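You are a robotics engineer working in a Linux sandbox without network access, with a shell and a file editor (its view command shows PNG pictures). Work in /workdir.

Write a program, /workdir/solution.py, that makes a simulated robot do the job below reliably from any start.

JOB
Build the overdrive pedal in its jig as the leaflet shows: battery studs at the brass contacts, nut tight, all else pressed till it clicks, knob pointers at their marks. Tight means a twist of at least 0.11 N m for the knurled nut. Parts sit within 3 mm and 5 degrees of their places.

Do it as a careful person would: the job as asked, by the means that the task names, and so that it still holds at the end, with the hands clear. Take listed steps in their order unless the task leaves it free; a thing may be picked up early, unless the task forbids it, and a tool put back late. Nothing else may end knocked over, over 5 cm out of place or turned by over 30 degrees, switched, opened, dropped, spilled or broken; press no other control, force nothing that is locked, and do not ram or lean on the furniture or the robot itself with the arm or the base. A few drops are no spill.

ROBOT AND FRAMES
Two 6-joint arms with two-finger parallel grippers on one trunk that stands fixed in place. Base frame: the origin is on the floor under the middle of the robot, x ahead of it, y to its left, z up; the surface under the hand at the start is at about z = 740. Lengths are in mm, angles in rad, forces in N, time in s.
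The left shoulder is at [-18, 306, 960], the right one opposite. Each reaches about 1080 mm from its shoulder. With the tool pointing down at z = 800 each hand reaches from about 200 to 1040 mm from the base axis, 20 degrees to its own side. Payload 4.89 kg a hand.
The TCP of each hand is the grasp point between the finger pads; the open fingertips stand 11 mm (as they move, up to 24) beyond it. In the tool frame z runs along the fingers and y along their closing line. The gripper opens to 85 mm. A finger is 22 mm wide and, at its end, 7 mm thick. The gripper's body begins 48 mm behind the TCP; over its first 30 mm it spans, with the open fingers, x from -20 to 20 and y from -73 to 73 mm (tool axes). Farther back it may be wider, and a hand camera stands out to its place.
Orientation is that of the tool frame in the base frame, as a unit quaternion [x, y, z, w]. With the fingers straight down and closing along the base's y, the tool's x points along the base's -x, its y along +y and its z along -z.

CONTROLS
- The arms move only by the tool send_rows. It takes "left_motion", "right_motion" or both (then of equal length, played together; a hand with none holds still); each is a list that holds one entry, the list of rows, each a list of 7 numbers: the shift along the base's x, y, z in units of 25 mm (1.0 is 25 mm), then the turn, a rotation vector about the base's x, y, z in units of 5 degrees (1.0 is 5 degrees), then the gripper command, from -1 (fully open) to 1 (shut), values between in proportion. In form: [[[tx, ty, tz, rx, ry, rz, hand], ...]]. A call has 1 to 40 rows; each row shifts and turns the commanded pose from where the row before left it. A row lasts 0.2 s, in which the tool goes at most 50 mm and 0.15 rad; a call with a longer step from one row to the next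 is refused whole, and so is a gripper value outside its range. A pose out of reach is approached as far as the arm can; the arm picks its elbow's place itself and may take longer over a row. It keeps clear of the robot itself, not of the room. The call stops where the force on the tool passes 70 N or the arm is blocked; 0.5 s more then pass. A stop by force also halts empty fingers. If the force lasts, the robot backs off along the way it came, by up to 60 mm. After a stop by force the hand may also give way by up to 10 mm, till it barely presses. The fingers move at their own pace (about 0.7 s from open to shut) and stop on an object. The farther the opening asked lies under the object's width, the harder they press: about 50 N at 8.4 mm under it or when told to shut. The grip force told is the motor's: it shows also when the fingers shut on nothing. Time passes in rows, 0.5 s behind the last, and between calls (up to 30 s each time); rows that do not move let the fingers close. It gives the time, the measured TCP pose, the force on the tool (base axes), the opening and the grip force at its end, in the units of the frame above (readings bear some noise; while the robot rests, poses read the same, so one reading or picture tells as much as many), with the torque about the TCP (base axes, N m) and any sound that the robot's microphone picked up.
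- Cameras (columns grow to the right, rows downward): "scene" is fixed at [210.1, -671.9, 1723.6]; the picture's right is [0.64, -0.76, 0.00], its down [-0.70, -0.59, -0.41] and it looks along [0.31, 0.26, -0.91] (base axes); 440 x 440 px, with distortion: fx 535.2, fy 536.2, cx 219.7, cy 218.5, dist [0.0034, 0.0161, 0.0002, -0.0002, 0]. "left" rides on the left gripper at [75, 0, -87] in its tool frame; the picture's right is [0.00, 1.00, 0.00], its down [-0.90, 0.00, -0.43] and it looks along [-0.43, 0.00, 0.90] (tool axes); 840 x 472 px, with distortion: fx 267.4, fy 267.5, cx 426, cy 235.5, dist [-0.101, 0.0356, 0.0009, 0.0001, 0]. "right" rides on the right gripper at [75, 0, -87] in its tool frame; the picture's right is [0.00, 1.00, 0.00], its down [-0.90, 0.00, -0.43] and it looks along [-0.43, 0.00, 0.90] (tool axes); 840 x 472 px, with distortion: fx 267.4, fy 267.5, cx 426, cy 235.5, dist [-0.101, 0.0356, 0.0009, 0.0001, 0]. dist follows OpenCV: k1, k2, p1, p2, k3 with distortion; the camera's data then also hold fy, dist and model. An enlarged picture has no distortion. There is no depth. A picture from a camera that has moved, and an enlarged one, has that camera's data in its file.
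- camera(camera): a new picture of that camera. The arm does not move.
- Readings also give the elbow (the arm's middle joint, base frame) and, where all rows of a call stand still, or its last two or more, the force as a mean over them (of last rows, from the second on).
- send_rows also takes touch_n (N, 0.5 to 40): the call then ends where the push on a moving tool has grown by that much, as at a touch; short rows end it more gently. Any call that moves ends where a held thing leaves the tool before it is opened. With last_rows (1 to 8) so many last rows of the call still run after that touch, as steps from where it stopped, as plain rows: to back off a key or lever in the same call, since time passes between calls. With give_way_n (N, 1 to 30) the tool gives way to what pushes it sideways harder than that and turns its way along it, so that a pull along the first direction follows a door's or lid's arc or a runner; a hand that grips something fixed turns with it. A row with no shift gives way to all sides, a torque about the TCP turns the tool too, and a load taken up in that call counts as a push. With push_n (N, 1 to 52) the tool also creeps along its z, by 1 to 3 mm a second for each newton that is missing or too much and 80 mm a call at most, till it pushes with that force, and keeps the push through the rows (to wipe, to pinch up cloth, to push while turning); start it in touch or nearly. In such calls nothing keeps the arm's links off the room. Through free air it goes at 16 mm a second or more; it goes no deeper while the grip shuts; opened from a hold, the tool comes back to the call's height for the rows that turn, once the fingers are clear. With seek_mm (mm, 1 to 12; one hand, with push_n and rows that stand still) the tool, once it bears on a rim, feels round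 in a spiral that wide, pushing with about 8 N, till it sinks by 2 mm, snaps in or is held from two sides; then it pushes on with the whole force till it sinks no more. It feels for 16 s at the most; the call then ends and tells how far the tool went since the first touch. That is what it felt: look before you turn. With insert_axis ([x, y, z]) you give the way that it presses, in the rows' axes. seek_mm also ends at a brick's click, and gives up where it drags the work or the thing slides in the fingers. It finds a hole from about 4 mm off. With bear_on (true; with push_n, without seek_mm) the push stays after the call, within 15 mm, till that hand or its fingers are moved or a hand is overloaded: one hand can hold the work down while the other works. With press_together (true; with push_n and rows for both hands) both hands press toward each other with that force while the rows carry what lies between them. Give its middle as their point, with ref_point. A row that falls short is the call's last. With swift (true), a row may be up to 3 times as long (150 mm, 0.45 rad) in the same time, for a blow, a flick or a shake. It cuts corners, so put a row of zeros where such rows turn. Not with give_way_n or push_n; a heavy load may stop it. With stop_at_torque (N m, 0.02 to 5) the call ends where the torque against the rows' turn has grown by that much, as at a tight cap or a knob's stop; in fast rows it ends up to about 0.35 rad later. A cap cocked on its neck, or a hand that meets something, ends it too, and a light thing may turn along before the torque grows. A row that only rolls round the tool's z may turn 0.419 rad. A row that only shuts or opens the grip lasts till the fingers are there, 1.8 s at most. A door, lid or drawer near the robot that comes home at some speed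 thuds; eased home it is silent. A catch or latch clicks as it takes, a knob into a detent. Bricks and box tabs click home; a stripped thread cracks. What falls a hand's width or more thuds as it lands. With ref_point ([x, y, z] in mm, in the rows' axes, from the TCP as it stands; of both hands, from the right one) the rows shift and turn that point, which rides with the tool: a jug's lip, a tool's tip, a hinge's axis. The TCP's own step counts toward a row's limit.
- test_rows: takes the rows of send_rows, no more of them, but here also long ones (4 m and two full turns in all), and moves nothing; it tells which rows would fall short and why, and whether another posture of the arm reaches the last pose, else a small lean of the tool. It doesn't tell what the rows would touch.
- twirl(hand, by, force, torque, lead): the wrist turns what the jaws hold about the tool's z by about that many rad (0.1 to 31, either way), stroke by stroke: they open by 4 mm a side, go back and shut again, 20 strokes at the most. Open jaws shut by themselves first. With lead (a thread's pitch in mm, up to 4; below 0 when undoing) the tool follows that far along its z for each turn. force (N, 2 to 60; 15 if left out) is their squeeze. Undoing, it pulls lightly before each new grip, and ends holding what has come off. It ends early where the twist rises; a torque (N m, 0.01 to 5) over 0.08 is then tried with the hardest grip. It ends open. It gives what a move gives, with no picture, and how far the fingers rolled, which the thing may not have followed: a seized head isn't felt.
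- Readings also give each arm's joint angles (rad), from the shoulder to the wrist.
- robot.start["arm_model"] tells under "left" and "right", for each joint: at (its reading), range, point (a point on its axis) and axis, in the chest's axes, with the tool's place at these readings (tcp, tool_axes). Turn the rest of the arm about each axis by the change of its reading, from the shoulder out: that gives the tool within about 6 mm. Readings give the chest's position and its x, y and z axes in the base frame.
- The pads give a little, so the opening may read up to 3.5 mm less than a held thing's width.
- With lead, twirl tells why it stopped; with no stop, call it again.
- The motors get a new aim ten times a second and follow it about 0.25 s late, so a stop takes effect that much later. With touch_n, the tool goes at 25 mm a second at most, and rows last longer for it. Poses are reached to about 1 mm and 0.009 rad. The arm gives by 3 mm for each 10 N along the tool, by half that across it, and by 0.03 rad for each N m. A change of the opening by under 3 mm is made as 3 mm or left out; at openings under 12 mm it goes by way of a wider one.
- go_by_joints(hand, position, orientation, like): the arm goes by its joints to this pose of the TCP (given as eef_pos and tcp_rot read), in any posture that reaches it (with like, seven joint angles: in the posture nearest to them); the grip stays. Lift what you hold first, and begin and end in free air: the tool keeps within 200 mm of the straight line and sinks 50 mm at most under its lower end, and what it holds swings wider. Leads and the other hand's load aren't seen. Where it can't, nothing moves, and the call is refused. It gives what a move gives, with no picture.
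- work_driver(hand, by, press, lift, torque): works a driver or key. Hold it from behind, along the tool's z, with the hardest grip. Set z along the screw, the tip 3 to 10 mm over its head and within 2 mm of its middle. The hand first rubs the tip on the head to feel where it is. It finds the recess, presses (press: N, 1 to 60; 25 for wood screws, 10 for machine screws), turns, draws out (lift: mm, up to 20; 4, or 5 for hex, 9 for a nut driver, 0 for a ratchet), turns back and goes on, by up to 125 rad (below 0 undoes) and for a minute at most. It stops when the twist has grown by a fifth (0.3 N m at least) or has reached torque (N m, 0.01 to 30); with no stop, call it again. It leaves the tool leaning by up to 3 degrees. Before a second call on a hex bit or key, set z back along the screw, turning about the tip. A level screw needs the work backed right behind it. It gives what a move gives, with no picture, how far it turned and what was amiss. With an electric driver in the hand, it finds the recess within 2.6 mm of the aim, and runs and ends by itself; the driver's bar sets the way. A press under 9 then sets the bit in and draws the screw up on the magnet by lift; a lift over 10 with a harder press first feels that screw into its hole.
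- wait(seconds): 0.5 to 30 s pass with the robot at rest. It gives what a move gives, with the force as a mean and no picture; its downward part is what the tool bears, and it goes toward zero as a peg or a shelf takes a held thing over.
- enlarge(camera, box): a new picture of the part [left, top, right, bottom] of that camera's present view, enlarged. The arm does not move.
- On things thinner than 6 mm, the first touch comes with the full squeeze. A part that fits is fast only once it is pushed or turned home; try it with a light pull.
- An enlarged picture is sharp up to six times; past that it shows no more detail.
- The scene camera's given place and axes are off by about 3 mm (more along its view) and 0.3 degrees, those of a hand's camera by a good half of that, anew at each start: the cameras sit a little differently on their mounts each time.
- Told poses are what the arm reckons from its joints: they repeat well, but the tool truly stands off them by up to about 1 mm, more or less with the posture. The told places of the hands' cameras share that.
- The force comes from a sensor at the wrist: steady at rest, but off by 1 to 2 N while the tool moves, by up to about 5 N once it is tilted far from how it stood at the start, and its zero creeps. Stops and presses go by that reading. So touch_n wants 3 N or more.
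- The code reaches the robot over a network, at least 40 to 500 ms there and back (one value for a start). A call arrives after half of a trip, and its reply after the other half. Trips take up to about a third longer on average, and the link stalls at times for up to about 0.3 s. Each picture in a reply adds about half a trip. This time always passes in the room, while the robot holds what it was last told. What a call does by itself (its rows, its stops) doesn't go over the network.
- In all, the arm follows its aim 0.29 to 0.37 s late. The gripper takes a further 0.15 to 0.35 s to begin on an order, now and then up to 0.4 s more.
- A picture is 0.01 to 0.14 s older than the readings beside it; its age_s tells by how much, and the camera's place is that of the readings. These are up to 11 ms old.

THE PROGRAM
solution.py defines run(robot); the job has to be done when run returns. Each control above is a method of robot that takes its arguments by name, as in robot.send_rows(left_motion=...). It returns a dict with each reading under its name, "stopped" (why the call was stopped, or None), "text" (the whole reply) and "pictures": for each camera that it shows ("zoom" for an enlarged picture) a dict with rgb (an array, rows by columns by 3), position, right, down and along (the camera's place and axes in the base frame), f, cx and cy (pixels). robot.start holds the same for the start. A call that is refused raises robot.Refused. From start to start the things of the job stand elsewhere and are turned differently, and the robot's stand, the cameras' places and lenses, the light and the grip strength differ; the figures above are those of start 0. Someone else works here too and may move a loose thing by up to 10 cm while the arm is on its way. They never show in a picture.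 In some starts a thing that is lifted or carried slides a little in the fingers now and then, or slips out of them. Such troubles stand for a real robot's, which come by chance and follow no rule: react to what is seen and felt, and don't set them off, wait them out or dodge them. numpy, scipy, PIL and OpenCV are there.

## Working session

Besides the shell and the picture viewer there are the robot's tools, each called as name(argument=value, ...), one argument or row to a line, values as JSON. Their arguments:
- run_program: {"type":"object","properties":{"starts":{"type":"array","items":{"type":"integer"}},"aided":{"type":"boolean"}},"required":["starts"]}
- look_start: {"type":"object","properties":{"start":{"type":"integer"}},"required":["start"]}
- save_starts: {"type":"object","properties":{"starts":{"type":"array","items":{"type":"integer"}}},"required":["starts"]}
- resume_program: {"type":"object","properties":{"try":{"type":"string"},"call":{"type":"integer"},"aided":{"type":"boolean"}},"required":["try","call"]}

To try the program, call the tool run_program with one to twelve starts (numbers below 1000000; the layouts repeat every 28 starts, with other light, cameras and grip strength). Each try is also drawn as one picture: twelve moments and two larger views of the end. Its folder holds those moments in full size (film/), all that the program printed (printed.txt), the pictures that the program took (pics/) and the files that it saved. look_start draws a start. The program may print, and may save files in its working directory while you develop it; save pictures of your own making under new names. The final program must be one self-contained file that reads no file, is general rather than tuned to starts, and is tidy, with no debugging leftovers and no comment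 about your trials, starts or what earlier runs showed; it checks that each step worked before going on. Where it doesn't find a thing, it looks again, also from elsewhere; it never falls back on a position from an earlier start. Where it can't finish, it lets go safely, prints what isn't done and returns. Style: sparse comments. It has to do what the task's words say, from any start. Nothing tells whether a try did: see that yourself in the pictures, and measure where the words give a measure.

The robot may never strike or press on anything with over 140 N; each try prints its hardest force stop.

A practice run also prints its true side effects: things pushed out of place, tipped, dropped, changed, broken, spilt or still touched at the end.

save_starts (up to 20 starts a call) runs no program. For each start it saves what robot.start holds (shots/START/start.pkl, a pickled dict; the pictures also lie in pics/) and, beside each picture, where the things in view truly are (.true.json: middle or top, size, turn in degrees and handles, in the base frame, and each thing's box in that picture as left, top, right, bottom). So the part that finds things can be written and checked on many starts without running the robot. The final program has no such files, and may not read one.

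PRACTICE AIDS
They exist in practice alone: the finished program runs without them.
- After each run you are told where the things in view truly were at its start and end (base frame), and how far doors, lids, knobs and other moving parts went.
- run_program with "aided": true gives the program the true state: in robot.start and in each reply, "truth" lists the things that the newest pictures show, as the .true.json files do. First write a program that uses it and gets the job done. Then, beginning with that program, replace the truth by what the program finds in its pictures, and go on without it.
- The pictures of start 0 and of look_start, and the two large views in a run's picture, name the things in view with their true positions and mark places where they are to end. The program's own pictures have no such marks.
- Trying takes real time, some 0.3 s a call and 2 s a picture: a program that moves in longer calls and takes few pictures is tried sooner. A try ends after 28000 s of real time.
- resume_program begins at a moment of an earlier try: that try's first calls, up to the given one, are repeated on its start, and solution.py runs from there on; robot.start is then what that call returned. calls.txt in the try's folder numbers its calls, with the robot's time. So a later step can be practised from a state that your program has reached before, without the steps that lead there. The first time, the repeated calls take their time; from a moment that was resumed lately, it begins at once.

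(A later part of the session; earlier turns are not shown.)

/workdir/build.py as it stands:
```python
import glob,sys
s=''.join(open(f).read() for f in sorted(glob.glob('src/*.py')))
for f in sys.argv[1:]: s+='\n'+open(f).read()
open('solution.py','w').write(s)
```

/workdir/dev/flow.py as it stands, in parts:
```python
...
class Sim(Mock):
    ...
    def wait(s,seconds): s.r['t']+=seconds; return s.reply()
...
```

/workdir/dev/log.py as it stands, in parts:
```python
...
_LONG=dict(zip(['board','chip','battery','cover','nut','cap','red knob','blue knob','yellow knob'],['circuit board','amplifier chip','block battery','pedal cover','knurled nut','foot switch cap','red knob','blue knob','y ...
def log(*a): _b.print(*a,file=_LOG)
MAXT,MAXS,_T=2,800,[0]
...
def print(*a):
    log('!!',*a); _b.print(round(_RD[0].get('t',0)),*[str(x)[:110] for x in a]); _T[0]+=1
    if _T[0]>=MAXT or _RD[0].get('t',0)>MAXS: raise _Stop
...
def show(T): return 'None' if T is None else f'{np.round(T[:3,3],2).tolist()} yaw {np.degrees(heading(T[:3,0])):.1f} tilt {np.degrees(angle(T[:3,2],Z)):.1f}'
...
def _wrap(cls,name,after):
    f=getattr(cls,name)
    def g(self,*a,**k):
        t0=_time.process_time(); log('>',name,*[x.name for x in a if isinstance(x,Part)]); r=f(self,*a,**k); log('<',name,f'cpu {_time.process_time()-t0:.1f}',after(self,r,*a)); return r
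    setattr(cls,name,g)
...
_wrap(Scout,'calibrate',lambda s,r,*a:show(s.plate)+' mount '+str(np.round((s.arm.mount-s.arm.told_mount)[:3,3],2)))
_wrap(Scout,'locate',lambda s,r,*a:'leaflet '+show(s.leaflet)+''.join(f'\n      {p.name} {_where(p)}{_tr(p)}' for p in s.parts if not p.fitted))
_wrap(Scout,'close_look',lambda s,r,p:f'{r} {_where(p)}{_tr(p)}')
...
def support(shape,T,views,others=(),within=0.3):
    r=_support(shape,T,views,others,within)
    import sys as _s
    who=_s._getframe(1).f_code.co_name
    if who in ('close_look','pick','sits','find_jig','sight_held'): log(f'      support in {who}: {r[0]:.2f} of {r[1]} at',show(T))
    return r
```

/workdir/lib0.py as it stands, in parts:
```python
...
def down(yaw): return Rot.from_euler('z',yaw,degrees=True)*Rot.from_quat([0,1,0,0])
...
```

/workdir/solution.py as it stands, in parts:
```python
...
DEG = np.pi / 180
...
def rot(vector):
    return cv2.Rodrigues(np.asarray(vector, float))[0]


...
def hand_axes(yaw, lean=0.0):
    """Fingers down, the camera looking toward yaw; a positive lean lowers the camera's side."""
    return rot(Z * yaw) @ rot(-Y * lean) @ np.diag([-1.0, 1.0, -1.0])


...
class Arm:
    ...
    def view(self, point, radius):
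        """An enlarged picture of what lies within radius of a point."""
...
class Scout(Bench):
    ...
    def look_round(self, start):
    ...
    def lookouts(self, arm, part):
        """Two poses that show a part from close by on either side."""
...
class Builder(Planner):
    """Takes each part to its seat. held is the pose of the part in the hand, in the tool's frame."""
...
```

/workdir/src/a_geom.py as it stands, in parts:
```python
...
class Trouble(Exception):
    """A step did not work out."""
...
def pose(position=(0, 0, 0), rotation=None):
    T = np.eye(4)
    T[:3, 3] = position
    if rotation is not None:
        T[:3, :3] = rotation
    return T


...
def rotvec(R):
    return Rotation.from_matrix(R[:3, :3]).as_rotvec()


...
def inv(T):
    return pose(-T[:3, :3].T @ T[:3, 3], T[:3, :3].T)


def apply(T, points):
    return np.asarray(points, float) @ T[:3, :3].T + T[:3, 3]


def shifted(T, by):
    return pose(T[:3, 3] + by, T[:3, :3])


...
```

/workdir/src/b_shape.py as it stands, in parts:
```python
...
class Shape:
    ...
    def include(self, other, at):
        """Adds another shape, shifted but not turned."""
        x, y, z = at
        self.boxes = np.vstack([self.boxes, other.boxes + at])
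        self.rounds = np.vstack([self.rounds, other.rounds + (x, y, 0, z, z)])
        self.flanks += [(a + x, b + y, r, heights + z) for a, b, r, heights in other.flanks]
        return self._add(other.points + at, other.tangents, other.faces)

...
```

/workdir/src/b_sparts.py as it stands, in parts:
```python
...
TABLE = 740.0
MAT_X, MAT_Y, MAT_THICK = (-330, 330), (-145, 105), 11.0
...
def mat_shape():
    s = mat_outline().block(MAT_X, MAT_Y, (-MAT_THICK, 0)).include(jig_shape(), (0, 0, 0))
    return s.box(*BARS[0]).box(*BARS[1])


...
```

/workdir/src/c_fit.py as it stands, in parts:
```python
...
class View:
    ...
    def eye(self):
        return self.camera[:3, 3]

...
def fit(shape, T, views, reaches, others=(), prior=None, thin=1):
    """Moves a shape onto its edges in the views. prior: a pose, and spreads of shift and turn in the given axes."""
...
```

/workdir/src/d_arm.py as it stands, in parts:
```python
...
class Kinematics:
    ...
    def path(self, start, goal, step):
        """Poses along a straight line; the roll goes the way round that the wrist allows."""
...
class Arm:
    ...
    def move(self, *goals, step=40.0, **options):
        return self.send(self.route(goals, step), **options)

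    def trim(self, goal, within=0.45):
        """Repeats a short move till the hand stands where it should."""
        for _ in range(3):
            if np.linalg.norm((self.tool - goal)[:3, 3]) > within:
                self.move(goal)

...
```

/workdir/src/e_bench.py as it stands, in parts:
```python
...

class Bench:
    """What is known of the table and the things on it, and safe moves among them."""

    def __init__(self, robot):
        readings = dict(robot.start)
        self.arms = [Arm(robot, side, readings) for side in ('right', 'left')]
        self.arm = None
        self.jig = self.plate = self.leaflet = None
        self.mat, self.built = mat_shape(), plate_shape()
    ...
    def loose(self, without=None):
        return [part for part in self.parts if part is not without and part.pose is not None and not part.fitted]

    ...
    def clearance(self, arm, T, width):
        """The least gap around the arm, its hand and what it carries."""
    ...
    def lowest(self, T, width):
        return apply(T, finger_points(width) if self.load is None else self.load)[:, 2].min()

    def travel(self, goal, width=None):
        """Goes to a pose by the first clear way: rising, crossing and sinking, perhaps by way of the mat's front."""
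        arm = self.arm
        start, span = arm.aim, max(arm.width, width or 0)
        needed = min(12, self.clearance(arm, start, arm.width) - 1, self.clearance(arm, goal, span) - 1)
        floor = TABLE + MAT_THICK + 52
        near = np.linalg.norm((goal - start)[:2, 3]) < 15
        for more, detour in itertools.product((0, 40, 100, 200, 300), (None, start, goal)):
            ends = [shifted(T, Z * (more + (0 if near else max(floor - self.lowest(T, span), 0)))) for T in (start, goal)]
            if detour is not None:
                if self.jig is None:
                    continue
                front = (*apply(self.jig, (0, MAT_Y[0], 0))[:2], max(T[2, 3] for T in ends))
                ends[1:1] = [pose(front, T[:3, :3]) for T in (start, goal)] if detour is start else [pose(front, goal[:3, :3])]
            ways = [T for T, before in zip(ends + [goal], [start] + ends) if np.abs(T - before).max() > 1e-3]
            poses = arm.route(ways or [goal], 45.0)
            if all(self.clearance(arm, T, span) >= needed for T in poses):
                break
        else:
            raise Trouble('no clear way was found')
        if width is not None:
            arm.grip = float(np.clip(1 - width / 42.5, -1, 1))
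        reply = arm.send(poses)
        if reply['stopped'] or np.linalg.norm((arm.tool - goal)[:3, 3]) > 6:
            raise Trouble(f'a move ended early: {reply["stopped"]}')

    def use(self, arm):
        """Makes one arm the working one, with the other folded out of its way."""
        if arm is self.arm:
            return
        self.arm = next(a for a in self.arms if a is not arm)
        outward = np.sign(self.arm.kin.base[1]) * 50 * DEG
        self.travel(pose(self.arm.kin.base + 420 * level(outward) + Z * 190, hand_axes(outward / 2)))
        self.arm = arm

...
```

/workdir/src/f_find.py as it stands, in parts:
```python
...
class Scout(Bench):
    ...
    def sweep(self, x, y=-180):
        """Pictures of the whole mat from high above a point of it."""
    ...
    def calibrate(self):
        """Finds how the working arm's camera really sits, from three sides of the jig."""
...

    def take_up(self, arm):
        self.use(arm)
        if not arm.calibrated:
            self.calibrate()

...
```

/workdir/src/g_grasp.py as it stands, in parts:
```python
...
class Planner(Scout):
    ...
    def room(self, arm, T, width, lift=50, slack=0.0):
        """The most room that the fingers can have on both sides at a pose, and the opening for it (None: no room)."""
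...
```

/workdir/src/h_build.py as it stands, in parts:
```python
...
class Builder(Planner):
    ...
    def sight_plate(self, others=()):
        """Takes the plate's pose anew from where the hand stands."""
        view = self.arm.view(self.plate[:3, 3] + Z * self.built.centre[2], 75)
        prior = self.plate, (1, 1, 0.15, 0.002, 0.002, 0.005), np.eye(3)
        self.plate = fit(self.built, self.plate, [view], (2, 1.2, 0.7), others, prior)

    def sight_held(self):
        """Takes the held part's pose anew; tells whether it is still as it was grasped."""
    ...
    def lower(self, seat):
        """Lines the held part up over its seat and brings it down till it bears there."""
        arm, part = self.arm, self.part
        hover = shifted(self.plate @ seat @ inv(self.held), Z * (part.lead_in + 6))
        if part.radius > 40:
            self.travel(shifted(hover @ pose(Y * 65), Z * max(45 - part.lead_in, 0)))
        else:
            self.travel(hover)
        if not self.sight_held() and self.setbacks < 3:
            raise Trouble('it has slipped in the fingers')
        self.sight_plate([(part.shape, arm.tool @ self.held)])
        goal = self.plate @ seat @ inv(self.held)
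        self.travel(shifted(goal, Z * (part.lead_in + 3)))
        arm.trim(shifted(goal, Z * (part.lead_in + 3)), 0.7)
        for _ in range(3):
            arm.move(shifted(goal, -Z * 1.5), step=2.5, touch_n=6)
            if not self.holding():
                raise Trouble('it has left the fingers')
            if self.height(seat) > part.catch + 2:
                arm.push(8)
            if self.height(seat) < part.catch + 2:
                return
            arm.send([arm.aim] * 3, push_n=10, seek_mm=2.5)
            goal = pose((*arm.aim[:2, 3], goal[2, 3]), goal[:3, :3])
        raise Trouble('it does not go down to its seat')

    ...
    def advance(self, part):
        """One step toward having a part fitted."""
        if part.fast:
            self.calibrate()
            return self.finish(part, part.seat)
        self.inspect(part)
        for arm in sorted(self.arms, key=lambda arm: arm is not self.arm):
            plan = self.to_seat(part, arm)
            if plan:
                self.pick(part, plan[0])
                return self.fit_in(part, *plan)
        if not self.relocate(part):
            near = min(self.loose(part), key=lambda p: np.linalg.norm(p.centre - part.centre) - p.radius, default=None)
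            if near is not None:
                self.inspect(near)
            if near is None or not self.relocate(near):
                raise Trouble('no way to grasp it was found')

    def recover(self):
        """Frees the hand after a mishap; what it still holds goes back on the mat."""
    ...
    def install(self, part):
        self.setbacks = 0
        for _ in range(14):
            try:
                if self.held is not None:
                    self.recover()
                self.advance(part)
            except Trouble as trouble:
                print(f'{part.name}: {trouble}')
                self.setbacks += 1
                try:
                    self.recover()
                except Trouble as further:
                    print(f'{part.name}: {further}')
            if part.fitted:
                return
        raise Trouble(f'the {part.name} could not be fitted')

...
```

View /workdir/tmp/m.png

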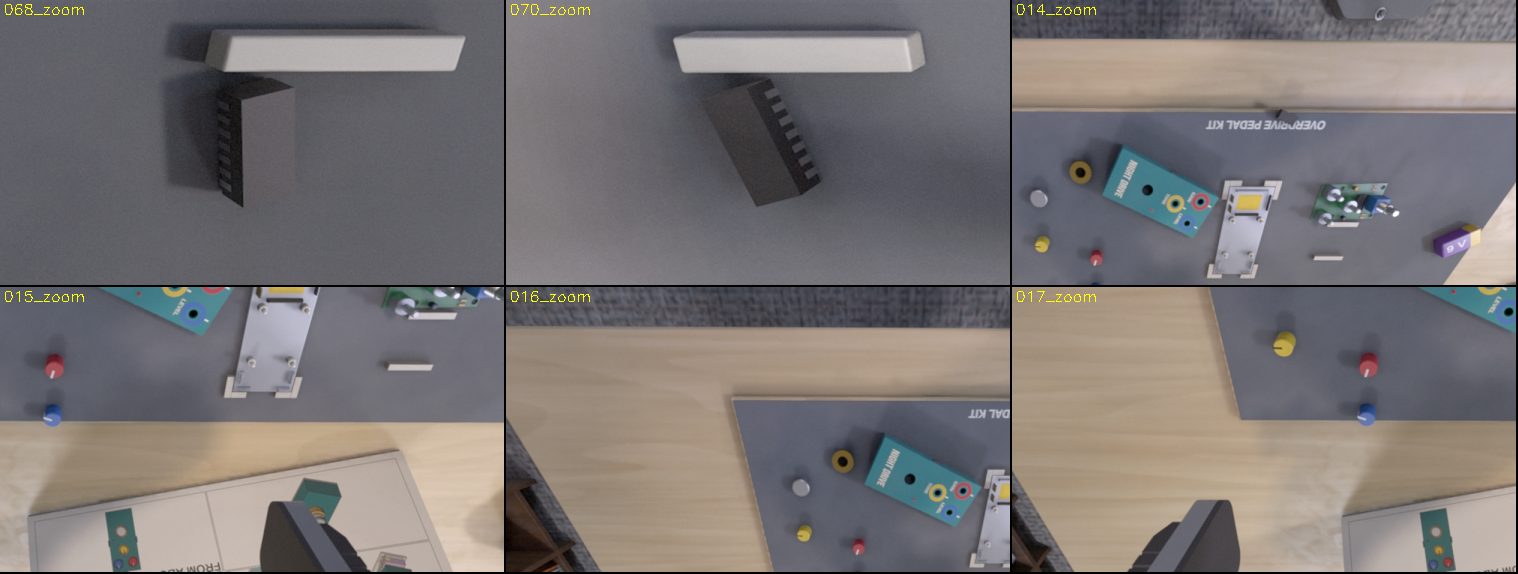

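```bash
cd /workdir && df -h . | tail -1 && python3 - <<'E'
s=open('src/e_bench.py').read()
a=s.index("    def travel(self"); b=s.index("    def use(self")
s=s[:a]+'''    def way(self, goal, width):
        """The first clear way to a pose, as its corners: up, across (perhaps by the mat's front) and down."""
        arm = self.arm
        start, floor = arm.aim, TABLE + MAT_THICK + 70
        for more, detour in itertools.product((0, 40, 100, 200, 300), ([], [start, goal], [goal])):
            ends = [shifted(T, Z * (more + max(floor - self.lowest(T, width), 0))) for T in (start, goal)]
            if detour and self.jig is not None:
                front = (*apply(self.jig, (0, MAT_Y[0], 0))[:2], max(T[2, 3] for T in ends))
                ends[1:1] = [pose(front, T[:3, :3]) for T in detour]
            corners = [start, *ends, goal]
            needs = [min(10, self.clearance(arm, T, width) - 1) for T in (start, goal)]
            needs[1:1] = [10] * (len(ends) - 1)
            if all(self.clearance(arm, T, width) >= need
                   for a, b, need in zip(corners, corners[1:], needs) for T in arm.kin.path(a, b, 30.0)):
                return corners
        raise Trouble('no clear way was found')

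    def travel(self, goal, width=None):
        """Goes to a pose, halting at each corner of the way and feeling its way where there is little room."""
        arm = self.arm
        span = max(arm.width, width or 0)
        corners = self.way(goal, span)
        for before, T in zip(corners, corners[1:]):
            if before is corners[1] and width is not None:
                arm.grip = float(np.clip(1 - width / 42.5, -1, 1))
            if before is corners[1] or np.abs(T - before).max() > 1e-3:
                tight = min(self.clearance(arm, U, arm.width) for U in (before, T)) < 10
                reply = arm.move(T, step=5, touch_n=10) if tight else arm.move(T, step=45)
                if reply['stopped'] or np.linalg.norm((arm.tool - T)[:3, 3]) > 6:
                    raise Trouble(f'a move ended early: {reply["stopped"]}')

'''+s[b:]
open('src/e_bench.py','w').write(s)

s=open('src/h_build.py').read()
a=s.index("        hover = shifted(self.plate @ seat @ inv(self.held), Z * (part.lead_in + 6))"); b=s.index("        for _ in range(3):\n            arm.move(shifted(goal, -Z * 1.5)")
s=s[:a]+'''        hover = shifted(self.plate @ seat @ inv(self.held), Z * (CROSSING - seat[2, 3] + 1))
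        self.travel(hover @ pose(Y * 65 * (part.radius > 40)))
        if not self.sight_held() and self.setbacks < 3:
            raise Trouble('it has slipped in the fingers')
        self.sight_plate([(part.shape, arm.tool @ self.held)])
        goal = self.plate @ seat @ inv(self.held)
        self.travel(shifted(goal, Z * (part.lead_in + 3)))
        arm.trim(shifted(goal, Z * (part.lead_in + 3)), 0.7)
'''+s[b:]
s=s.replace('''        self.plate = fit(self.built, self.plate, [view], (2, 1.2, 0.7), others, prior)
''','''        T = fit(self.built, self.plate, [view], (2, 1.2, 0.7), others, prior)
        if support(self.built, T, [view], others, 0.4)[0] < 0.25:
            raise Trouble('the plate is not where it was')
        self.plate = T
''')
s=s.replace('''                try:
                    self.recover()
                except''','''                try:
                    self.recover()
                    self.refit_jig()
                except''')
s=s.replace('''            self.calibrate()
            return self.finish''','''            return self.finish''')
open('src/h_build.py','w').write(s)
s=open('src/e_bench.py').read()
s=s.replace("TABLE + MAT_THICK + 70","TABLE + MAT_THICK + CROSSING").replace("class Bench:","CROSSING = 70.0  # above the mat, clear of the finished pedal\n\n\nclass Bench:")
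open('src/e_bench.py','w').write(s)
s=open('src/f_find.py').read()
s=s.replace('''    def take_up(self, arm):''','''    def refit_jig(self):
        """Takes the poses of mat and plate anew, in case they have been pushed; what lies there goes along."""
        shape, views = mat_shape().include(self.built, (0, 0, 0)), self.sweep(0)
        prior = self.jig, (30, 30, 0.5, 0.002, 0.002, 0.1), np.eye(3)
        moved = fit(shape, self.jig, views, (20, 12, 8, 5, 3, 1.5), prior=prior) @ inv(self.jig)
        if np.linalg.norm(apply(moved, self.jig[:3, 3]) - self.jig[:3, 3]) + 300 * np.linalg.norm(rotvec(moved)) > 3:
            self.jig, self.plate = moved @ self.jig, moved @ self.plate
            for part in self.loose():
                part.pose, part.doubt = moved @ part.pose, max(part.doubt, 4.0)
        self.calibrate()

    def take_up(self, arm):''')
open('src/f_find.py','w').write(s)
s=open('dev/log.py').read()
s=s.replace("('close_look','pick','sits','find_jig','sight_held')","('close_look','pick','sits','find_jig','sight_held','sight_plate')")
s=s.replace("_wrap(Scout,'locate'","_wrap(Scout,'refit_jig',lambda s,r,*a:show(s.jig))\n_wrap(Scout,'locate'")
open('dev/log.py','w').write(s)
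E
python3 build.py dev/log.py && time ./py dev/flow.py 1 13 22 4; cat dev/world.py dev/truth.py
```

```text
/dev/vda        252G  2.9G   79G   4% /
423 the pedal is built
layout 1 cpu 15
469 the pedal is built
layout 13 cpu 19
535 the pedal is built
layout 22 cpu 20
586 the pedal is built
layout 4 cpu 26
# true layout as model poses
import pickle,os
from dev.tools import *
from dev.truth import all_truth
LONG=dict(zip(['board','chip','battery','cover','nut','cap','red knob','blue knob','yellow knob'],['circuit board','amplifier chip','block battery','pedal cover','knurled nut','foot switch cap','red knob','blue knob','yellow knob']))
TR=all_truth()
def true_jig(n):
    t=TR[n]
    if 'pedal base plate' in t: p=t['pedal base plate']; return flat(*p['centre'][:2],751,p['yaw']*DEG)
    x,y,a={15:(516,-471,-90),16:(466,-421,-90),19:(769,-39,-45),27:(516,-471,-90)}[n]; return flat(x,y,751,a*DEG)
def true_leaflet(n):
    p=TR[n].get('pedal leaflet')
    return flat(*p['centre'][:2],740,p['yaw']*DEG) if p else shifted(true_jig(n)@pose(Y*275),-Z*11)
def true_parts(n,parts):
    f=f'/workdir/tmp/poses{n}.pkl'; known=pickle.load(open(f,'rb')) if os.path.exists(f) else {}
    for p in parts:
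        t=TR[n][LONG[p.name]]
        if t['tilt'] and known.get(p.name) is not None: p.pose=known[p.name]; continue
        R=rot(Z*t['yaw']*DEG)@rot(X*(t['tilt'] or 0)*DEG)
        p.pose=pose(np.array(t['centre'])-R@p.shape.centre,R)
        if not t['tilt']: p.pose[2,3]=751 if p.pose[2,3]>746 and p.pose[2,3]<753 else p.pose[2,3]
import re,ast,numpy as np
def all_truth():
    out={}; cur=None
    for l in open('/workdir/tmp/all.txt'):
        if l.startswith('=='): cur=out.setdefault(int(l.split()[1]),{}); continue
        m=re.match(r'\s+([a-z \-]+?) (\[.*?\]) (\[.*?\]|None) (\S+) (\S+) (.*)',l)
        if m: cur[m[1]]=dict(centre=ast.literal_eval(m[2]),size=ast.literal_eval(m[3]),yaw=ast.literal_eval(m[4]),tilt=ast.literal_eval(m[5]))
    return out
real	1m20.794s
user	1m19.192s
sys	0m1.511s
```

```bash
cd /workdir && cat > dev/collect3.py <<'E'
# ---- collects survey and close views with the truth (aided).  python3 build.py dev/log.py dev/collect3.py
import pickle
_SETS={}
def _pack(v): return dict(png=cv2.imencode('.png',v.rgb)[1],f=v.f,middle=v.middle,camera=v.camera,tool=v.tool)
def run(robot):
    global MAXT; MAXT=99
    B=Builder(robot)
    for t in robot.start.get('truth',[]): _TRUTH[t['name']]=t
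    loc=B.locate
    def locate(views):
        _SETS['survey']=[_pack(v) for v in views]; _SETS['truth']=dict(_TRUTH); loc(views)
    B.locate=locate
    try:
        B.look_round(robot.start)
        _SETS.update(jig=B.jig,plate=B.plate,leaflet=B.leaflet,close={},located={p.name:p.pose for p in B.parts})
        for p in B.parts:
            t=_TRUTH.get(_LONG[p.name])
            if t and (p.pose is None or np.linalg.norm(p.centre-t['centre'])>6):
                log('WRONG',p.name); R=rot(Z*t['yaw']*DEG); p.pose=pose(np.array(t['centre'])-R@p.shape.centre,R); p.doubt=2.
        for p in B.parts:
            if p.pose is None: continue
            for arm in sorted(B.arms,key=lambda arm:arm is not B.arm):
                if B.lookouts(arm,p): B.take_up(arm); break
            else: log('NO LOOKOUT',p.name); continue
            vs=[]
            for T in B.lookouts(arm,p) or ():
                B.travel(T,85); vs.append(arm.view(p.centre,p.radius+10))
            _SETS['close'][p.name]=dict(views=[_pack(v) for v in vs],prior=p.pose,truth=_TRUTH.get(_LONG[p.name]))
    except Trouble as e: print('trouble',e)
    pickle.dump(_SETS,open('set.pkl','wb'))
E
python3 build.py dev/log.py dev/collect3.py && python3 -c "import ast;ast.parse(open('solution.py').read())"
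```

```text
(no output)
```

run_program(
  starts=[28,29,30,31,32,33,34,35,36,37],
  aided=true,
)

```text
start 28: the program ran to its end; ended at 71 s after 59 calls; force stops 0; side effects: none; picture: runs/018_start28/film.png
truly, at the start (base frame, mm): block battery middle [463.0, -104.0, 759.0], turned -81.0 degrees; circuit board middle [387.0, -255.0, 772.0], turned -102.0 degrees; amplifier chip middle [387.0, -319.0, 755.0], turned -177.0 degrees; pedal cover middle [391.0, -409.0, 765.0], turned -165.0 degrees; knurled nut middle [469.0, -572.0, 755.0], turned -180.0 degrees; foot switch cap middle [597.0, -733.0, 757.0], turned 104.0 degrees; red knob middle [566.0, -641.0, 759.0], turned 105.0 degrees; yellow knob middle [533.0, -724.0, 759.0], turned -20.0 degrees; blue knob middle [643.0, -629.0, 748.0], turned 94.0 degrees; yellow kids t-shirt middle [712.0, 27.0, 767.0], its own corners (two of the hem, then the upper outer ends) [[643.0, 43.0, 741.0], [778.0, 137.0, 747.0], [788.0, 1.0, 742.0], [710.0, 14.0, 741.0]], the middle of its top edge [774.0, -1.0, 746.0], 20% lying open; pedal base plate middle [516.0, -421.0, 760.0], turned -90.0 degrees; pedal kit board middle [496.0, -421.0, 749.0], turned -90.0 degrees
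truly, at the end (base frame, mm): block battery middle [463.0, -104.0, 759.0], turned -81.0 degrees; circuit board middle [387.0, -255.0, 772.0], turned -102.0 degrees; amplifier chip middle [387.0, -319.0, 755.0], turned -177.0 degrees; pedal cover middle [391.0, -409.0, 765.0], turned -165.0 degrees; knurled nut middle [469.0, -572.0, 755.0], turned -180.0 degrees; foot switch cap middle [597.0, -733.0, 757.0], turned 104.0 degrees; red knob middle [566.0, -641.0, 759.0], turned 105.0 degrees; yellow knob middle [533.0, -724.0, 759.0], turned -20.0 degrees; blue knob middle [643.0, -629.0, 748.0], turned 94.0 degrees; pedal base plate middle [516.0, -421.0, 760.0], turned -90.0 degrees; pedal kit board middle [496.0, -421.0, 749.0], turned -90.0 degrees; pedal leaflet middle [784.0, -488.0, 873.0], turned -95.0 degrees

start 29: the program ran to its end; ended at 89 s after 59 calls; force stops 0; side effects: none; picture: runs/018_start29/film.png
truly, at the start (base frame, mm): block battery middle [407.0, -189.0, 759.0], turned 147.0 degrees; circuit board middle [343.0, -176.0, 772.0], turned -178.0 degrees; amplifier chip middle [539.0, -538.0, 755.0], turned 167.0 degrees; pedal cover middle [347.0, -365.0, 765.0], turned 12.0 degrees; knurled nut middle [340.0, -676.0, 755.0], turned -156.0 degrees; foot switch cap middle [337.0, -797.0, 757.0], turned -113.0 degrees; red knob middle [438.0, -649.0, 759.0], turned 89.0 degrees; yellow knob middle [475.0, -723.0, 759.0], turned 177.0 degrees; blue knob middle [552.0, -688.0, 759.0], turned -91.0 degrees; pedal leaflet middle [754.0, -471.0, 873.0], turned -80.0 degrees; pedal base plate middle [466.0, -471.0, 760.0], turned -90.0 degrees; yellow kids t-shirt middle [662.0, -23.0, 767.0], its own corners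 (two of the hem, then the upper outer ends) [[593.0, -7.0, 741.0], [728.0, 87.0, 747.0], [738.0, -49.0, 742.0], [660.0, -36.0, 741.0]], the middle of its top edge [724.0, -51.0, 746.0], 20% lying open; pedal kit board middle [446.0, -471.0, 749.0], turned -90.0 degrees
truly, at the end (base frame, mm): block battery middle [407.0, -189.0, 759.0], turned 147.0 degrees; circuit board middle [343.0, -176.0, 772.0], turned -178.0 degrees; amplifier chip middle [539.0, -538.0, 755.0], turned 167.0 degrees; pedal cover middle [347.0, -365.0, 765.0], turned 12.0 degrees; knurled nut middle [340.0, -676.0, 755.0], turned -156.0 degrees; foot switch cap middle [337.0, -797.0, 757.0], turned -113.0 degrees; red knob middle [438.0, -649.0, 759.0], turned 89.0 degrees; yellow knob middle [475.0, -723.0, 759.0], turned 177.0 degrees; blue knob middle [552.0, -688.0, 759.0], turned -91.0 degrees; pedal base plate middle [466.0, -471.0, 760.0], turned -90.0 degrees; pedal kit board middle [446.0, -471.0, 749.0], turned -90.0 degrees; pedal leaflet middle [754.0, -471.0, 873.0], turned -80.0 degrees

start 30: the program ran to its end; ended at 85 s after 59 calls; force stops 0; side effects: none; picture: runs/018_start30/film.png
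truly, at the start (base frame, mm): block battery middle [467.0, -225.0, 759.0], turned 95.0 degrees; circuit board middle [543.0, -288.0, 779.0], turned 143.0 degrees; amplifier chip middle [548.0, -372.0, 755.0], turned -163.0 degrees; pedal cover middle [411.0, -467.0, 763.0], turned -164.0 degrees; knurled nut middle [429.0, -646.0, 755.0], turned -170.0 degrees; foot switch cap middle [634.0, -723.0, 757.0], turned -39.0 degrees; red knob middle [503.0, -522.0, 759.0], turned -65.0 degrees; yellow knob middle [556.0, -691.0, 759.0], turned -130.0 degrees; blue knob middle [578.0, -544.0, 759.0], turned -161.0 degrees; yellow kids t-shirt middle [762.0, 27.0, 767.0], its own corners (two of the hem, then the upper outer ends) [[693.0, 43.0, 741.0], [828.0, 137.0, 747.0], [838.0, 1.0, 742.0], [760.0, 14.0, 741.0]], the middle of its top edge [824.0, -1.0, 746.0], 20% lying open; pedal base plate middle [566.0, -421.0, 760.0], turned -90.0 degrees; pedal kit board middle [546.0, -421.0, 749.0], turned -90.0 degrees
truly, at the end (base frame, mm): block battery middle [467.0, -225.0, 759.0], turned 95.0 degrees; circuit board middle [543.0, -288.0, 779.0], turned 143.0 degrees; amplifier chip middle [548.0, -372.0, 755.0], turned -163.0 degrees; pedal cover middle [411.0, -467.0, 763.0], turned -164.0 degrees; knurled nut middle [429.0, -646.0, 755.0], turned -170.0 degrees; foot switch cap middle [634.0, -723.0, 757.0], turned -39.0 degrees; red knob middle [503.0, -522.0, 759.0], turned -65.0 degrees; yellow knob middle [556.0, -691.0, 759.0], turned -130.0 degrees; blue knob middle [578.0, -544.0, 759.0], turned -161.0 degrees; pedal base plate middle [566.0, -421.0, 760.0], turned -90.0 degrees; pedal kit board middle [546.0, -421.0, 749.0], turned -90.0 degrees

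start 31: the program ran to its end; ended at 98 s after 59 calls; force stops 0; side effects: none; picture: runs/018_start31/film.png
truly, at the start (base frame, mm): block battery middle [509.0, -133.0, 759.0], turned 28.0 degrees; circuit board middle [362.0, -219.0, 770.0], turned -97.0 degrees; amplifier chip middle [574.0, -512.0, 755.0], turned 23.0 degrees; pedal cover middle [384.0, -445.0, 765.0], turned -17.0 degrees; knurled nut middle [392.0, -565.0, 755.0], turned -70.0 degrees; foot switch cap middle [476.0, -765.0, 746.0], turned -87.0 degrees; red knob middle [468.0, -606.0, 759.0], turned 123.0 degrees; yellow knob middle [469.0, -703.0, 759.0], turned 35.0 degrees; blue knob middle [524.0, -558.0, 759.0], turned -140.0 degrees; pedal base plate middle [516.0, -421.0, 760.0], turned -90.0 degrees; yellow kids t-shirt middle [712.0, 27.0, 767.0], its own corners (two of the hem, then the upper outer ends) [[643.0, 43.0, 741.0], [778.0, 137.0, 747.0], [788.0, 1.0, 742.0], [710.0, 14.0, 741.0]], the middle of its top edge [774.0, -1.0, 746.0], 20% lying open; pedal kit board middle [496.0, -421.0, 749.0], turned -90.0 degrees; pedal leaflet middle [791.0, -548.0, 873.0], turned -103.0 degrees
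truly, at the end (base frame, mm): block battery middle [509.0, -133.0, 759.0], turned 28.0 degrees; circuit board middle [362.0, -219.0, 770.0], turned -97.0 degrees; amplifier chip middle [574.0, -512.0, 755.0], turned 23.0 degrees; pedal cover middle [384.0, -445.0, 765.0], turned -17.0 degrees; knurled nut middle [392.0, -565.0, 755.0], turned -70.0 degrees; foot switch cap middle [476.0, -765.0, 746.0], turned -87.0 degrees; red knob middle [468.0, -606.0, 759.0], turned 123.0 degrees; yellow knob middle [469.0, -703.0, 759.0], turned 35.0 degrees; blue knob middle [524.0, -558.0, 759.0], turned -140.0 degrees; pedal leaflet middle [791.0, -548.0, 873.0], turned -103.0 degrees; pedal base plate middle [516.0, -421.0, 760.0], turned -90.0 degrees; pedal kit board middle [496.0, -421.0, 749.0], turned -90.0 degrees

start 32: the program ran to its end; ended at 87 s after 63 calls; force stops 0; side effects: none; picture: runs/018_start32/film.png
truly, at the start (base frame, mm): block battery middle [508.0, 136.0, 759.0], turned -70.0 degrees; circuit board middle [697.0, 101.0, 778.0], turned -7.0 degrees; amplifier chip middle [683.0, -213.0, 744.0], turned -52.0 degrees; pedal cover middle [864.0, -120.0, 765.0], turned -49.0 degrees; knurled nut middle [761.0, -184.0, 755.0], turned -136.0 degrees; foot switch cap middle [998.0, -234.0, 757.0], turned -104.0 degrees; red knob middle [909.0, -219.0, 759.0], turned -88.0 degrees; yellow knob middle [956.0, -222.0, 759.0], turned 163.0 degrees; blue knob middle [1000.0, -70.0, 748.0], turned 141.0 degrees; yellow kids t-shirt middle [591.0, 417.0, 767.0], its own corners (two of the hem, then the upper outer ends) [[531.0, 379.0, 741.0], [559.0, 541.0, 747.0], [663.0, 452.0, 742.0], [599.0, 406.0, 741.0]],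 the middle of its top edge [654.0, 441.0, 746.0], 20% lying open; pedal base plate middle [769.0, -39.0, 760.0], turned -45.0 degrees; pedal kit board middle [754.0, -53.0, 749.0], turned -45.0 degrees
truly, at the end (base frame, mm): block battery middle [508.0, 136.0, 759.0], turned -70.0 degrees; circuit board middle [697.0, 101.0, 778.0], turned -7.0 degrees; amplifier chip middle [683.0, -213.0, 744.0], turned -52.0 degrees; pedal cover middle [864.0, -120.0, 765.0], turned -49.0 degrees; knurled nut middle [761.0, -184.0, 755.0], turned -136.0 degrees; foot switch cap middle [998.0, -234.0, 757.0], turned -104.0 degrees; red knob middle [909.0, -219.0, 759.0], turned -88.0 degrees; yellow knob middle [956.0, -222.0, 759.0], turned 163.0 degrees; blue knob middle [1000.0, -70.0, 748.0], turned 141.0 degrees; pedal base plate middle [769.0, -39.0, 760.0], turned -45.0 degrees; pedal kit board middle [754.0, -53.0, 749.0], turned -45.0 degrees

start 33: the program ran to its end; ended at 87 s after 59 calls; force stops 0; side effects: none; picture: runs/018_start33/film.png
truly, at the start (base frame, mm): block battery middle [453.0, -137.0, 757.0], turned -107.0 degrees; circuit board middle [381.0, -226.0, 772.0], turned 28.0 degrees; amplifier chip middle [452.0, -662.0, 755.0], turned 45.0 degrees; pedal cover middle [597.0, -616.0, 765.0], turned 146.0 degrees; knurled nut middle [368.0, -662.0, 752.0], turned 24.0 degrees; foot switch cap middle [445.0, -771.0, 757.0], turned 8.0 degrees; red knob middle [486.0, -624.0, 759.0], turned 83.0 degrees; yellow knob middle [494.0, -723.0, 759.0], turned 47.0 degrees; blue knob middle [512.0, -584.0, 759.0], turned -132.0 degrees; yellow kids t-shirt middle [712.0, -23.0, 767.0], its own corners (two of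 the hem, then the upper outer ends) [[643.0, -7.0, 741.0], [778.0, 87.0, 747.0], [788.0, -49.0, 742.0], [710.0, -36.0, 741.0]], the middle of its top edge [774.0, -51.0, 746.0], 20% lying open; pedal kit board middle [496.0, -471.0, 749.0], turned -90.0 degrees; pedal base plate middle [516.0, -471.0, 760.0], turned -90.0 degrees
truly, at the end (base frame, mm): block battery middle [453.0, -137.0, 757.0], turned -107.0 degrees; circuit board middle [381.0, -226.0, 772.0], turned 28.0 degrees; amplifier chip middle [452.0, -662.0, 755.0], turned 45.0 degrees; pedal cover middle [597.0, -616.0, 765.0], turned 146.0 degrees; knurled nut middle [368.0, -662.0, 752.0], turned 24.0 degrees; foot switch cap middle [445.0, -771.0, 757.0], turned 8.0 degrees; red knob middle [486.0, -624.0, 759.0], turned 83.0 degrees; yellow knob middle [494.0, -723.0, 759.0], turned 47.0 degrees; blue knob middle [512.0, -584.0, 759.0], turned -132.0 degrees; pedal base plate middle [516.0, -471.0, 760.0], turned -90.0 degrees; pedal kit board middle [496.0, -471.0, 749.0], turned -90.0 degrees; pedal leaflet middle [819.0, -496.0, 873.0], turned -76.0 degrees

start 34: the program ran to its end; ended at 49 s after 32 calls; force stops 0; side effects: none; picture: runs/018_start34/film.png
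truly, at the start (base frame, mm): block battery middle [573.0, -249.0, 759.0], turned 28.0 degrees; circuit board middle [468.0, -273.0, 772.0], turned -12.0 degrees; amplifier chip middle [365.0, -330.0, 744.0], turned -86.0 degrees; pedal cover middle [526.0, -546.0, 765.0], turned -94.0 degrees; knurled nut middle [415.0, -562.0, 755.0], turned 140.0 degrees; foot switch cap middle [518.0, -761.0, 750.0], turned -165.0 degrees; red knob middle [506.0, -631.0, 759.0], turned -62.0 degrees; yellow knob middle [575.0, -690.0, 759.0], turned -12.0 degrees; blue knob middle [592.0, -604.0, 759.0], turned -21.0 degrees; yellow kids t-shirt middle [712.0, 27.0, 767.0], its own corners (two of the hem, then the upper outer ends) [[643.0, 42.0, 741.0], [778.0, 137.0, 747.0], [788.0, 0.0, 742.0], [710.0, 14.0, 741.0]], the middle of its top edge [774.0, -1.0, 746.0], 20% lying open; pedal kit board middle [496.0, -421.0, 749.0], turned -90.0 degrees; pedal base plate middle [516.0, -421.0, 760.0], turned -90.0 degrees
truly, at the end (base frame, mm): block battery middle [573.0, -249.0, 759.0], turned 28.0 degrees; circuit board middle [468.0, -273.0, 772.0], turned -12.0 degrees; amplifier chip middle [365.0, -330.0, 744.0], turned -86.0 degrees; pedal cover middle [526.0, -546.0, 765.0], turned -94.0 degrees; knurled nut middle [415.0, -562.0, 755.0], turned 140.0 degrees; foot switch cap middle [518.0, -761.0, 750.0], turned -165.0 degrees; red knob middle [506.0, -631.0, 759.0], turned -62.0 degrees; yellow knob middle [575.0, -690.0, 759.0], turned -12.0 degrees; blue knob middle [592.0, -604.0, 759.0], turned -21.0 degrees; pedal kit board middle [496.0, -421.0, 749.0], turned -90.0 degrees; pedal base plate middle [516.0, -421.0, 760.0], turned -90.0 degrees
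49 trouble a move ended early: None

start 35: the program ran to its end; ended at 69 s after 59 calls; force stops 0; side effects: none; picture: runs/018_start35/film.png
truly, at the start (base frame, mm): block battery middle [444.0, -220.0, 759.0], turned 81.0 degrees; circuit board middle [348.0, -330.0, 772.0], turned 1.0 degrees; amplifier chip middle [517.0, -401.0, 755.0], turned -166.0 degrees; pedal cover middle [493.0, -637.0, 765.0], turned -67.0 degrees; knurled nut middle [358.0, -694.0, 755.0], turned -84.0 degrees; foot switch cap middle [544.0, -773.0, 757.0], turned -83.0 degrees; red knob middle [484.0, -738.0, 759.0], turned 178.0 degrees; yellow knob middle [460.0, -810.0, 759.0], turned 61.0 degrees; blue knob middle [552.0, -731.0, 759.0], turned -125.0 degrees; yellow kids t-shirt middle [662.0, -73.0, 767.0], its own corners (two of the hem, then the upper outer ends) [[593.0, -57.0, 741.0], [728.0, 37.0, 747.0], [739.0, -99.0, 742.0], [660.0, -86.0, 741.0]], the middle of its top edge [724.0, -101.0, 746.0], 20% lying open
truly, at the end (base frame, mm): block battery middle [444.0, -220.0, 759.0], turned 81.0 degrees; circuit board middle [348.0, -330.0, 772.0], turned 1.0 degrees; amplifier chip middle [517.0, -401.0, 755.0], turned -166.0 degrees; pedal cover middle [493.0, -637.0, 765.0], turned -67.0 degrees; knurled nut middle [358.0, -694.0, 755.0], turned -84.0 degrees; foot switch cap middle [544.0, -773.0, 757.0], turned -83.0 degrees; red knob middle [484.0, -738.0, 759.0], turned 178.0 degrees; yellow knob middle [460.0, -810.0, 759.0], turned 61.0 degrees; blue knob middle [552.0, -731.0, 759.0], turned -125.0 degrees; pedal base plate middle [466.0, -521.0, 760.0], turned -90.0 degrees; pedal kit board middle [446.0, -521.0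, 749.0], turned -90.0 degrees; pedal leaflet middle [753.0, -534.0, 873.0], turned -82.0 degrees

start 36: the program ran to its end; ended at 85 s after 63 calls; force stops 0; side effects: none; picture: runs/018_start36/film.png
truly, at the start (base frame, mm): block battery middle [534.0, -264.0, 759.0], turned 81.0 degrees; circuit board middle [475.0, -393.0, 777.0], turned -154.0 degrees; amplifier chip middle [455.0, -570.0, 755.0], turned 155.0 degrees; pedal cover middle [535.0, -646.0, 765.0], turned -98.0 degrees; knurled nut middle [415.0, -675.0, 755.0], turned -33.0 degrees; foot switch cap middle [463.0, -879.0, 746.0], turned -128.0 degrees; red knob middle [547.0, -717.0, 759.0], turned 94.0 degrees; yellow knob middle [519.0, -834.0, 759.0], turned -53.0 degrees; blue knob middle [599.0, -758.0, 759.0], turned -112.0 degrees; yellow kids t-shirt middle [712.0, -73.0, 767.0], its own corners (two of the hem, then the upper outer ends) [[643.0, -57.0, 741.0], [778.0, 37.0, 747.0], [789.0, -99.0, 742.0], [710.0, -86.0, 741.0]], the middle of its top edge [774.0, -101.0, 746.0], 20% lying open; pedal base plate middle [516.0, -521.0, 760.0], turned -90.0 degrees; pedal kit board middle [496.0, -521.0, 749.0], turned -90.0 degrees; pedal leaflet middle [791.0, -494.0, 873.0], turned -76.0 degrees
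truly, at the end (base frame, mm): block battery middle [534.0, -264.0, 759.0], turned 81.0 degrees; circuit board middle [475.0, -393.0, 777.0], turned -154.0 degrees; amplifier chip middle [455.0, -570.0, 755.0], turned 155.0 degrees; pedal cover middle [535.0, -646.0, 765.0], turned -98.0 degrees; knurled nut middle [415.0, -675.0, 755.0], turned -33.0 degrees; foot switch cap middle [463.0, -879.0, 746.0], turned -128.0 degrees; red knob middle [547.0, -717.0, 759.0], turned 94.0 degrees; yellow knob middle [519.0, -834.0, 759.0], turned -53.0 degrees; blue knob middle [599.0, -758.0, 759.0], turned -112.0 degrees; pedal base plate middle [516.0, -521.0, 760.0], turned -90.0 degrees; pedal kit board middle [496.0, -521.0, 749.0], turned -90.0 degrees; pedal leaflet middle [791.0, -494.0, 873.0], turned -76.0 degrees

start 37: the program ran to its end; ended at 109 s after 67 calls; force stops 0; side effects: none; picture: runs/018_start37/film.png
truly, at the start (base frame, mm): block battery middle [422.0, -210.0, 759.0], turned 123.0 degrees; circuit board middle [369.0, -287.0, 772.0], turned -76.0 degrees; amplifier chip middle [503.0, -423.0, 755.0], turned -80.0 degrees; pedal cover middle [430.0, -628.0, 765.0], turned 77.0 degrees; knurled nut middle [346.0, -750.0, 744.0], turned -81.0 degrees; foot switch cap middle [578.0, -864.0, 746.0], turned 117.0 degrees; red knob middle [536.0, -656.0, 759.0], turned -128.0 degrees; yellow knob middle [550.0, -797.0, 759.0], turned 80.0 degrees; blue knob middle [584.0, -638.0, 759.0], turned 36.0 degrees; yellow kids t-shirt middle [712.0, -73.0, 767.0], its own corners (two of the hem, then the upper outer ends) [[643.0, -57.0, 741.0], [778.0, 37.0, 747.0], [789.0, -99.0, 742.0], [710.0, -86.0, 741.0]],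 the middle of its top edge [774.0, -101.0, 746.0], 20% lying open
truly, at the end (base frame, mm): block battery middle [422.0, -210.0, 759.0], turned 123.0 degrees; circuit board middle [369.0, -287.0, 772.0], turned -76.0 degrees; amplifier chip middle [503.0, -423.0, 755.0], turned -80.0 degrees; pedal cover middle [430.0, -628.0, 765.0], turned 77.0 degrees; knurled nut middle [346.0, -750.0, 744.0], turned -81.0 degrees; foot switch cap middle [578.0, -864.0, 746.0], turned 117.0 degrees; red knob middle [536.0, -656.0, 759.0], turned -128.0 degrees; yellow knob middle [550.0, -797.0, 759.0], turned 80.0 degrees; blue knob middle [584.0, -638.0, 759.0], turned 36.0 degrees; pedal base plate middle [516.0, -521.0, 760.0], turned -90.0 degrees; pedal kit board middle [496.0, -521.0, 749.0], turned -90.0 degrees
```

```bash
cd /workdir; tail -12 runs/018_start34/log.txt | cut -c1-260; grep -h "WRONG\|NO LOOK" runs/018_*/log.txt | sort | uniq -c; grep -l WRONG runs/018_*/log.txt; for s in 28 30 32 34 37; do grep "< calibrate" runs/018_start$s/log.txt; done
```

```text
      blue knob [592.7, -602.5, 759.5] yaw -15.7 tilt 0.0 TRUE [592.0, -604.0, 759.0] yaw -21.0 tilt 0
      yellow knob [576.7, -689.5, 759.2] yaw -9.1 tilt 0.0 TRUE [575.0, -690.0, 759.0] yaw -12.0 tilt 0
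   #24 t41.2 r send_rows 9  [494.7, -374.3, 897.6] lean 0 q6 -0.22 F [-0.2, 0.0, -0.1] M 0.00 w 85.2 
   #25 t41.2 r enlarge  {'camera': 'right', 'box': [465, 95, 632, 262]}
   #26 t42.9 r send_rows 5  [493.3, -174.1, 896.2] lean 0 q6 0.24 F [0.1, -0.2, -0.2] M 0.01 w 85.2 
   #27 t42.9 r enlarge  {'camera': 'right', 'box': [219, 95, 387, 263]}
   #28 t45.6 r send_rows 9  [463.7, -303.8, 831.8] lean 0 q6 1.00 F [0.3, 0.1, -0.5] M -0.00 w 85.2 
   #29 t46.5 r send_rows 1  [464.0, -303.7, 829.9] lean 0 q6 1.00 F [0.1, 0.2, 0.5] M 0.01 w 85.2 
   #30 t46.5 r enlarge  {'camera': 'right', 'box': [241, 157, 314, 231]}
   #31 t47.4 r send_rows 1  [463.5, -303.6, 831.9] lean 0 q6 1.00 F [-0.2, 0.3, 0.4] M -0.01 w 85.2 
   #32 t49.2 r send_rows 5  [302.0, -398.0, 832.1] lean 0 q6 0.55 F [-0.2, 0.5, -0.3] M 0.01 w 85.2 
!! trouble a move ended early: None
      1 WRONG chip
runs/018_start36/log.txt
< calibrate cpu 0.3 [516.64, -420.75, 751.03] yaw -90.0 tilt 0.0 mount [-2.08  1.11  2.98]
< calibrate cpu 0.3 [566.45, -421.03, 751.07] yaw -89.8 tilt 0.0 mount [ 0.6  -1.38  1.84]
< calibrate cpu 0.3 [768.23, -39.32, 751.0] yaw -44.9 tilt 0.0 mount [-0.56 -0.07  0.63]
< calibrate cpu 0.3 [516.17, -420.35, 751.06] yaw -89.7 tilt 0.0 mount [1.77 0.78 0.54]
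< calibrate cpu 0.3 [515.78, -520.18, 750.97] yaw -90.1 tilt 0.0 mount [-1.79 -1.27  0.65]
```

View /workdir/runs/018_start34/film.png

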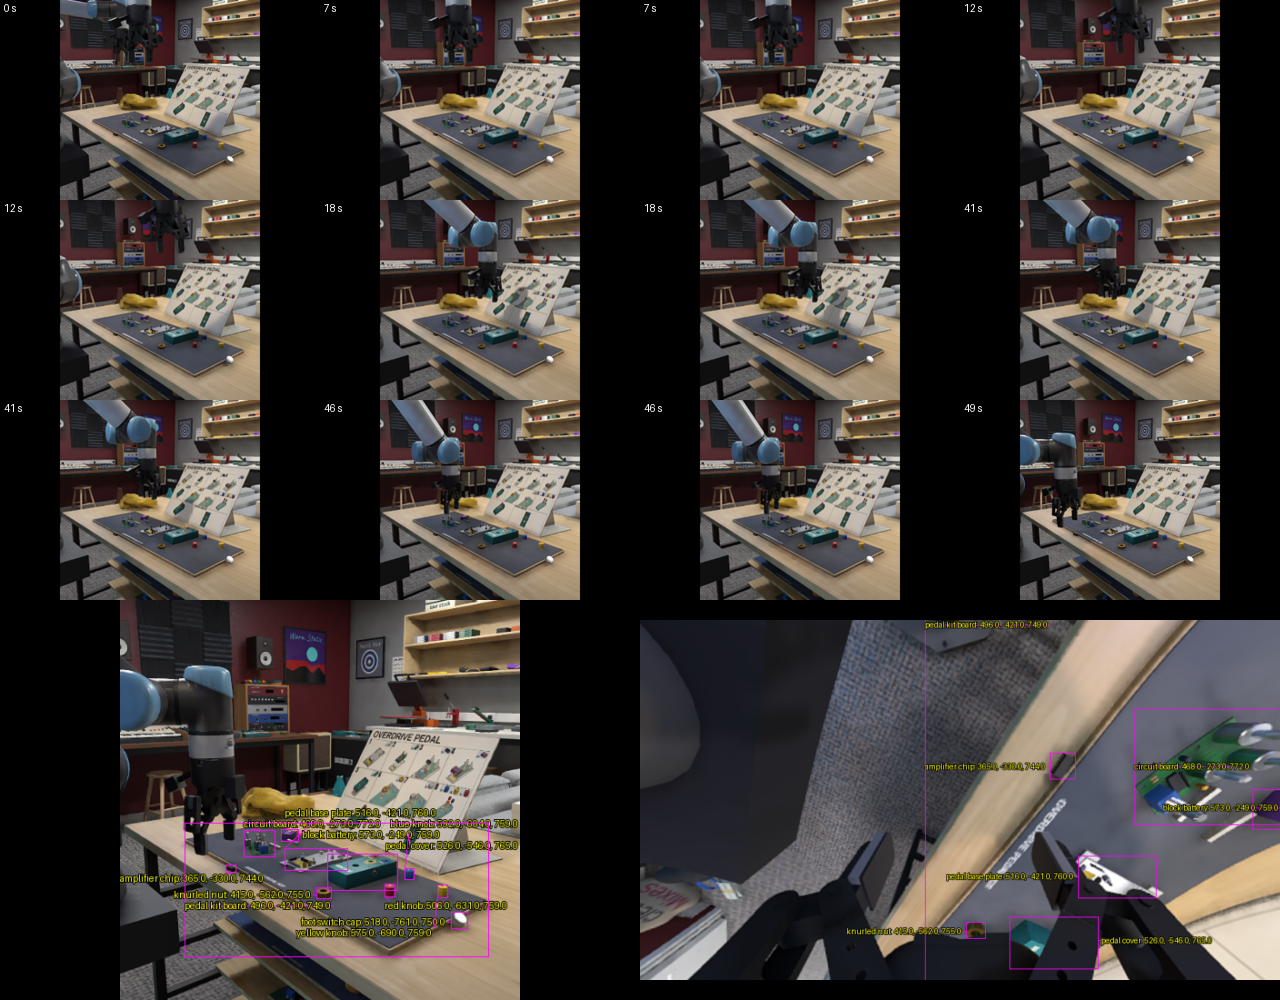

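```bash
cd /workdir && cat > dev/probe.py <<'E'
_run3=run
def run(robot):
    _run3(robot)
    r=robot.wait(seconds=0.5); T0=pose(r['right_eef_pos'],Rotation.from_quat(r['right_tcp_rot']).as_matrix())
    if abs(_SETS['jig'][1,3]+421)>20: return
    for z in (780,840):
      for y in (-760,-660,-580,-500,-420,-340,-260,-180,-100):
        for yaw in (0,45,90,180,-90,-45):
            G=pose((380,y,z),hand_axes(yaw*DEG))
            rows=[[*map(float,(G-T0)[:3,3]/25),*map(float,rotvec(G@inv(T0))/(5*DEG)),-1.]]+[[-0.4,0,0,0,0,0,-1.]]*16
            try: log('PROBE',z,y,yaw,repr(robot.test_rows(right_motion=[rows])['text'][:700]))
            except robot.Refused as e: log('PROBE',z,y,yaw,'refused',e)
E
python3 - <<'E'
s=open('/workdir/dev/collect3.py').read()
s=s.replace("                B.travel(T,85); vs","                try: B.travel(T,85)\n                except Trouble as e: log('SHORT',p.name,e)\n                vs")
open('/workdir/dev/collect3.py','w').write(s)
E
python3 build.py dev/log.py dev/collect3.py dev/probe.py && python3 -c "import ast;ast.parse(open('solution.py').read())"
```

```text
(no output)
```

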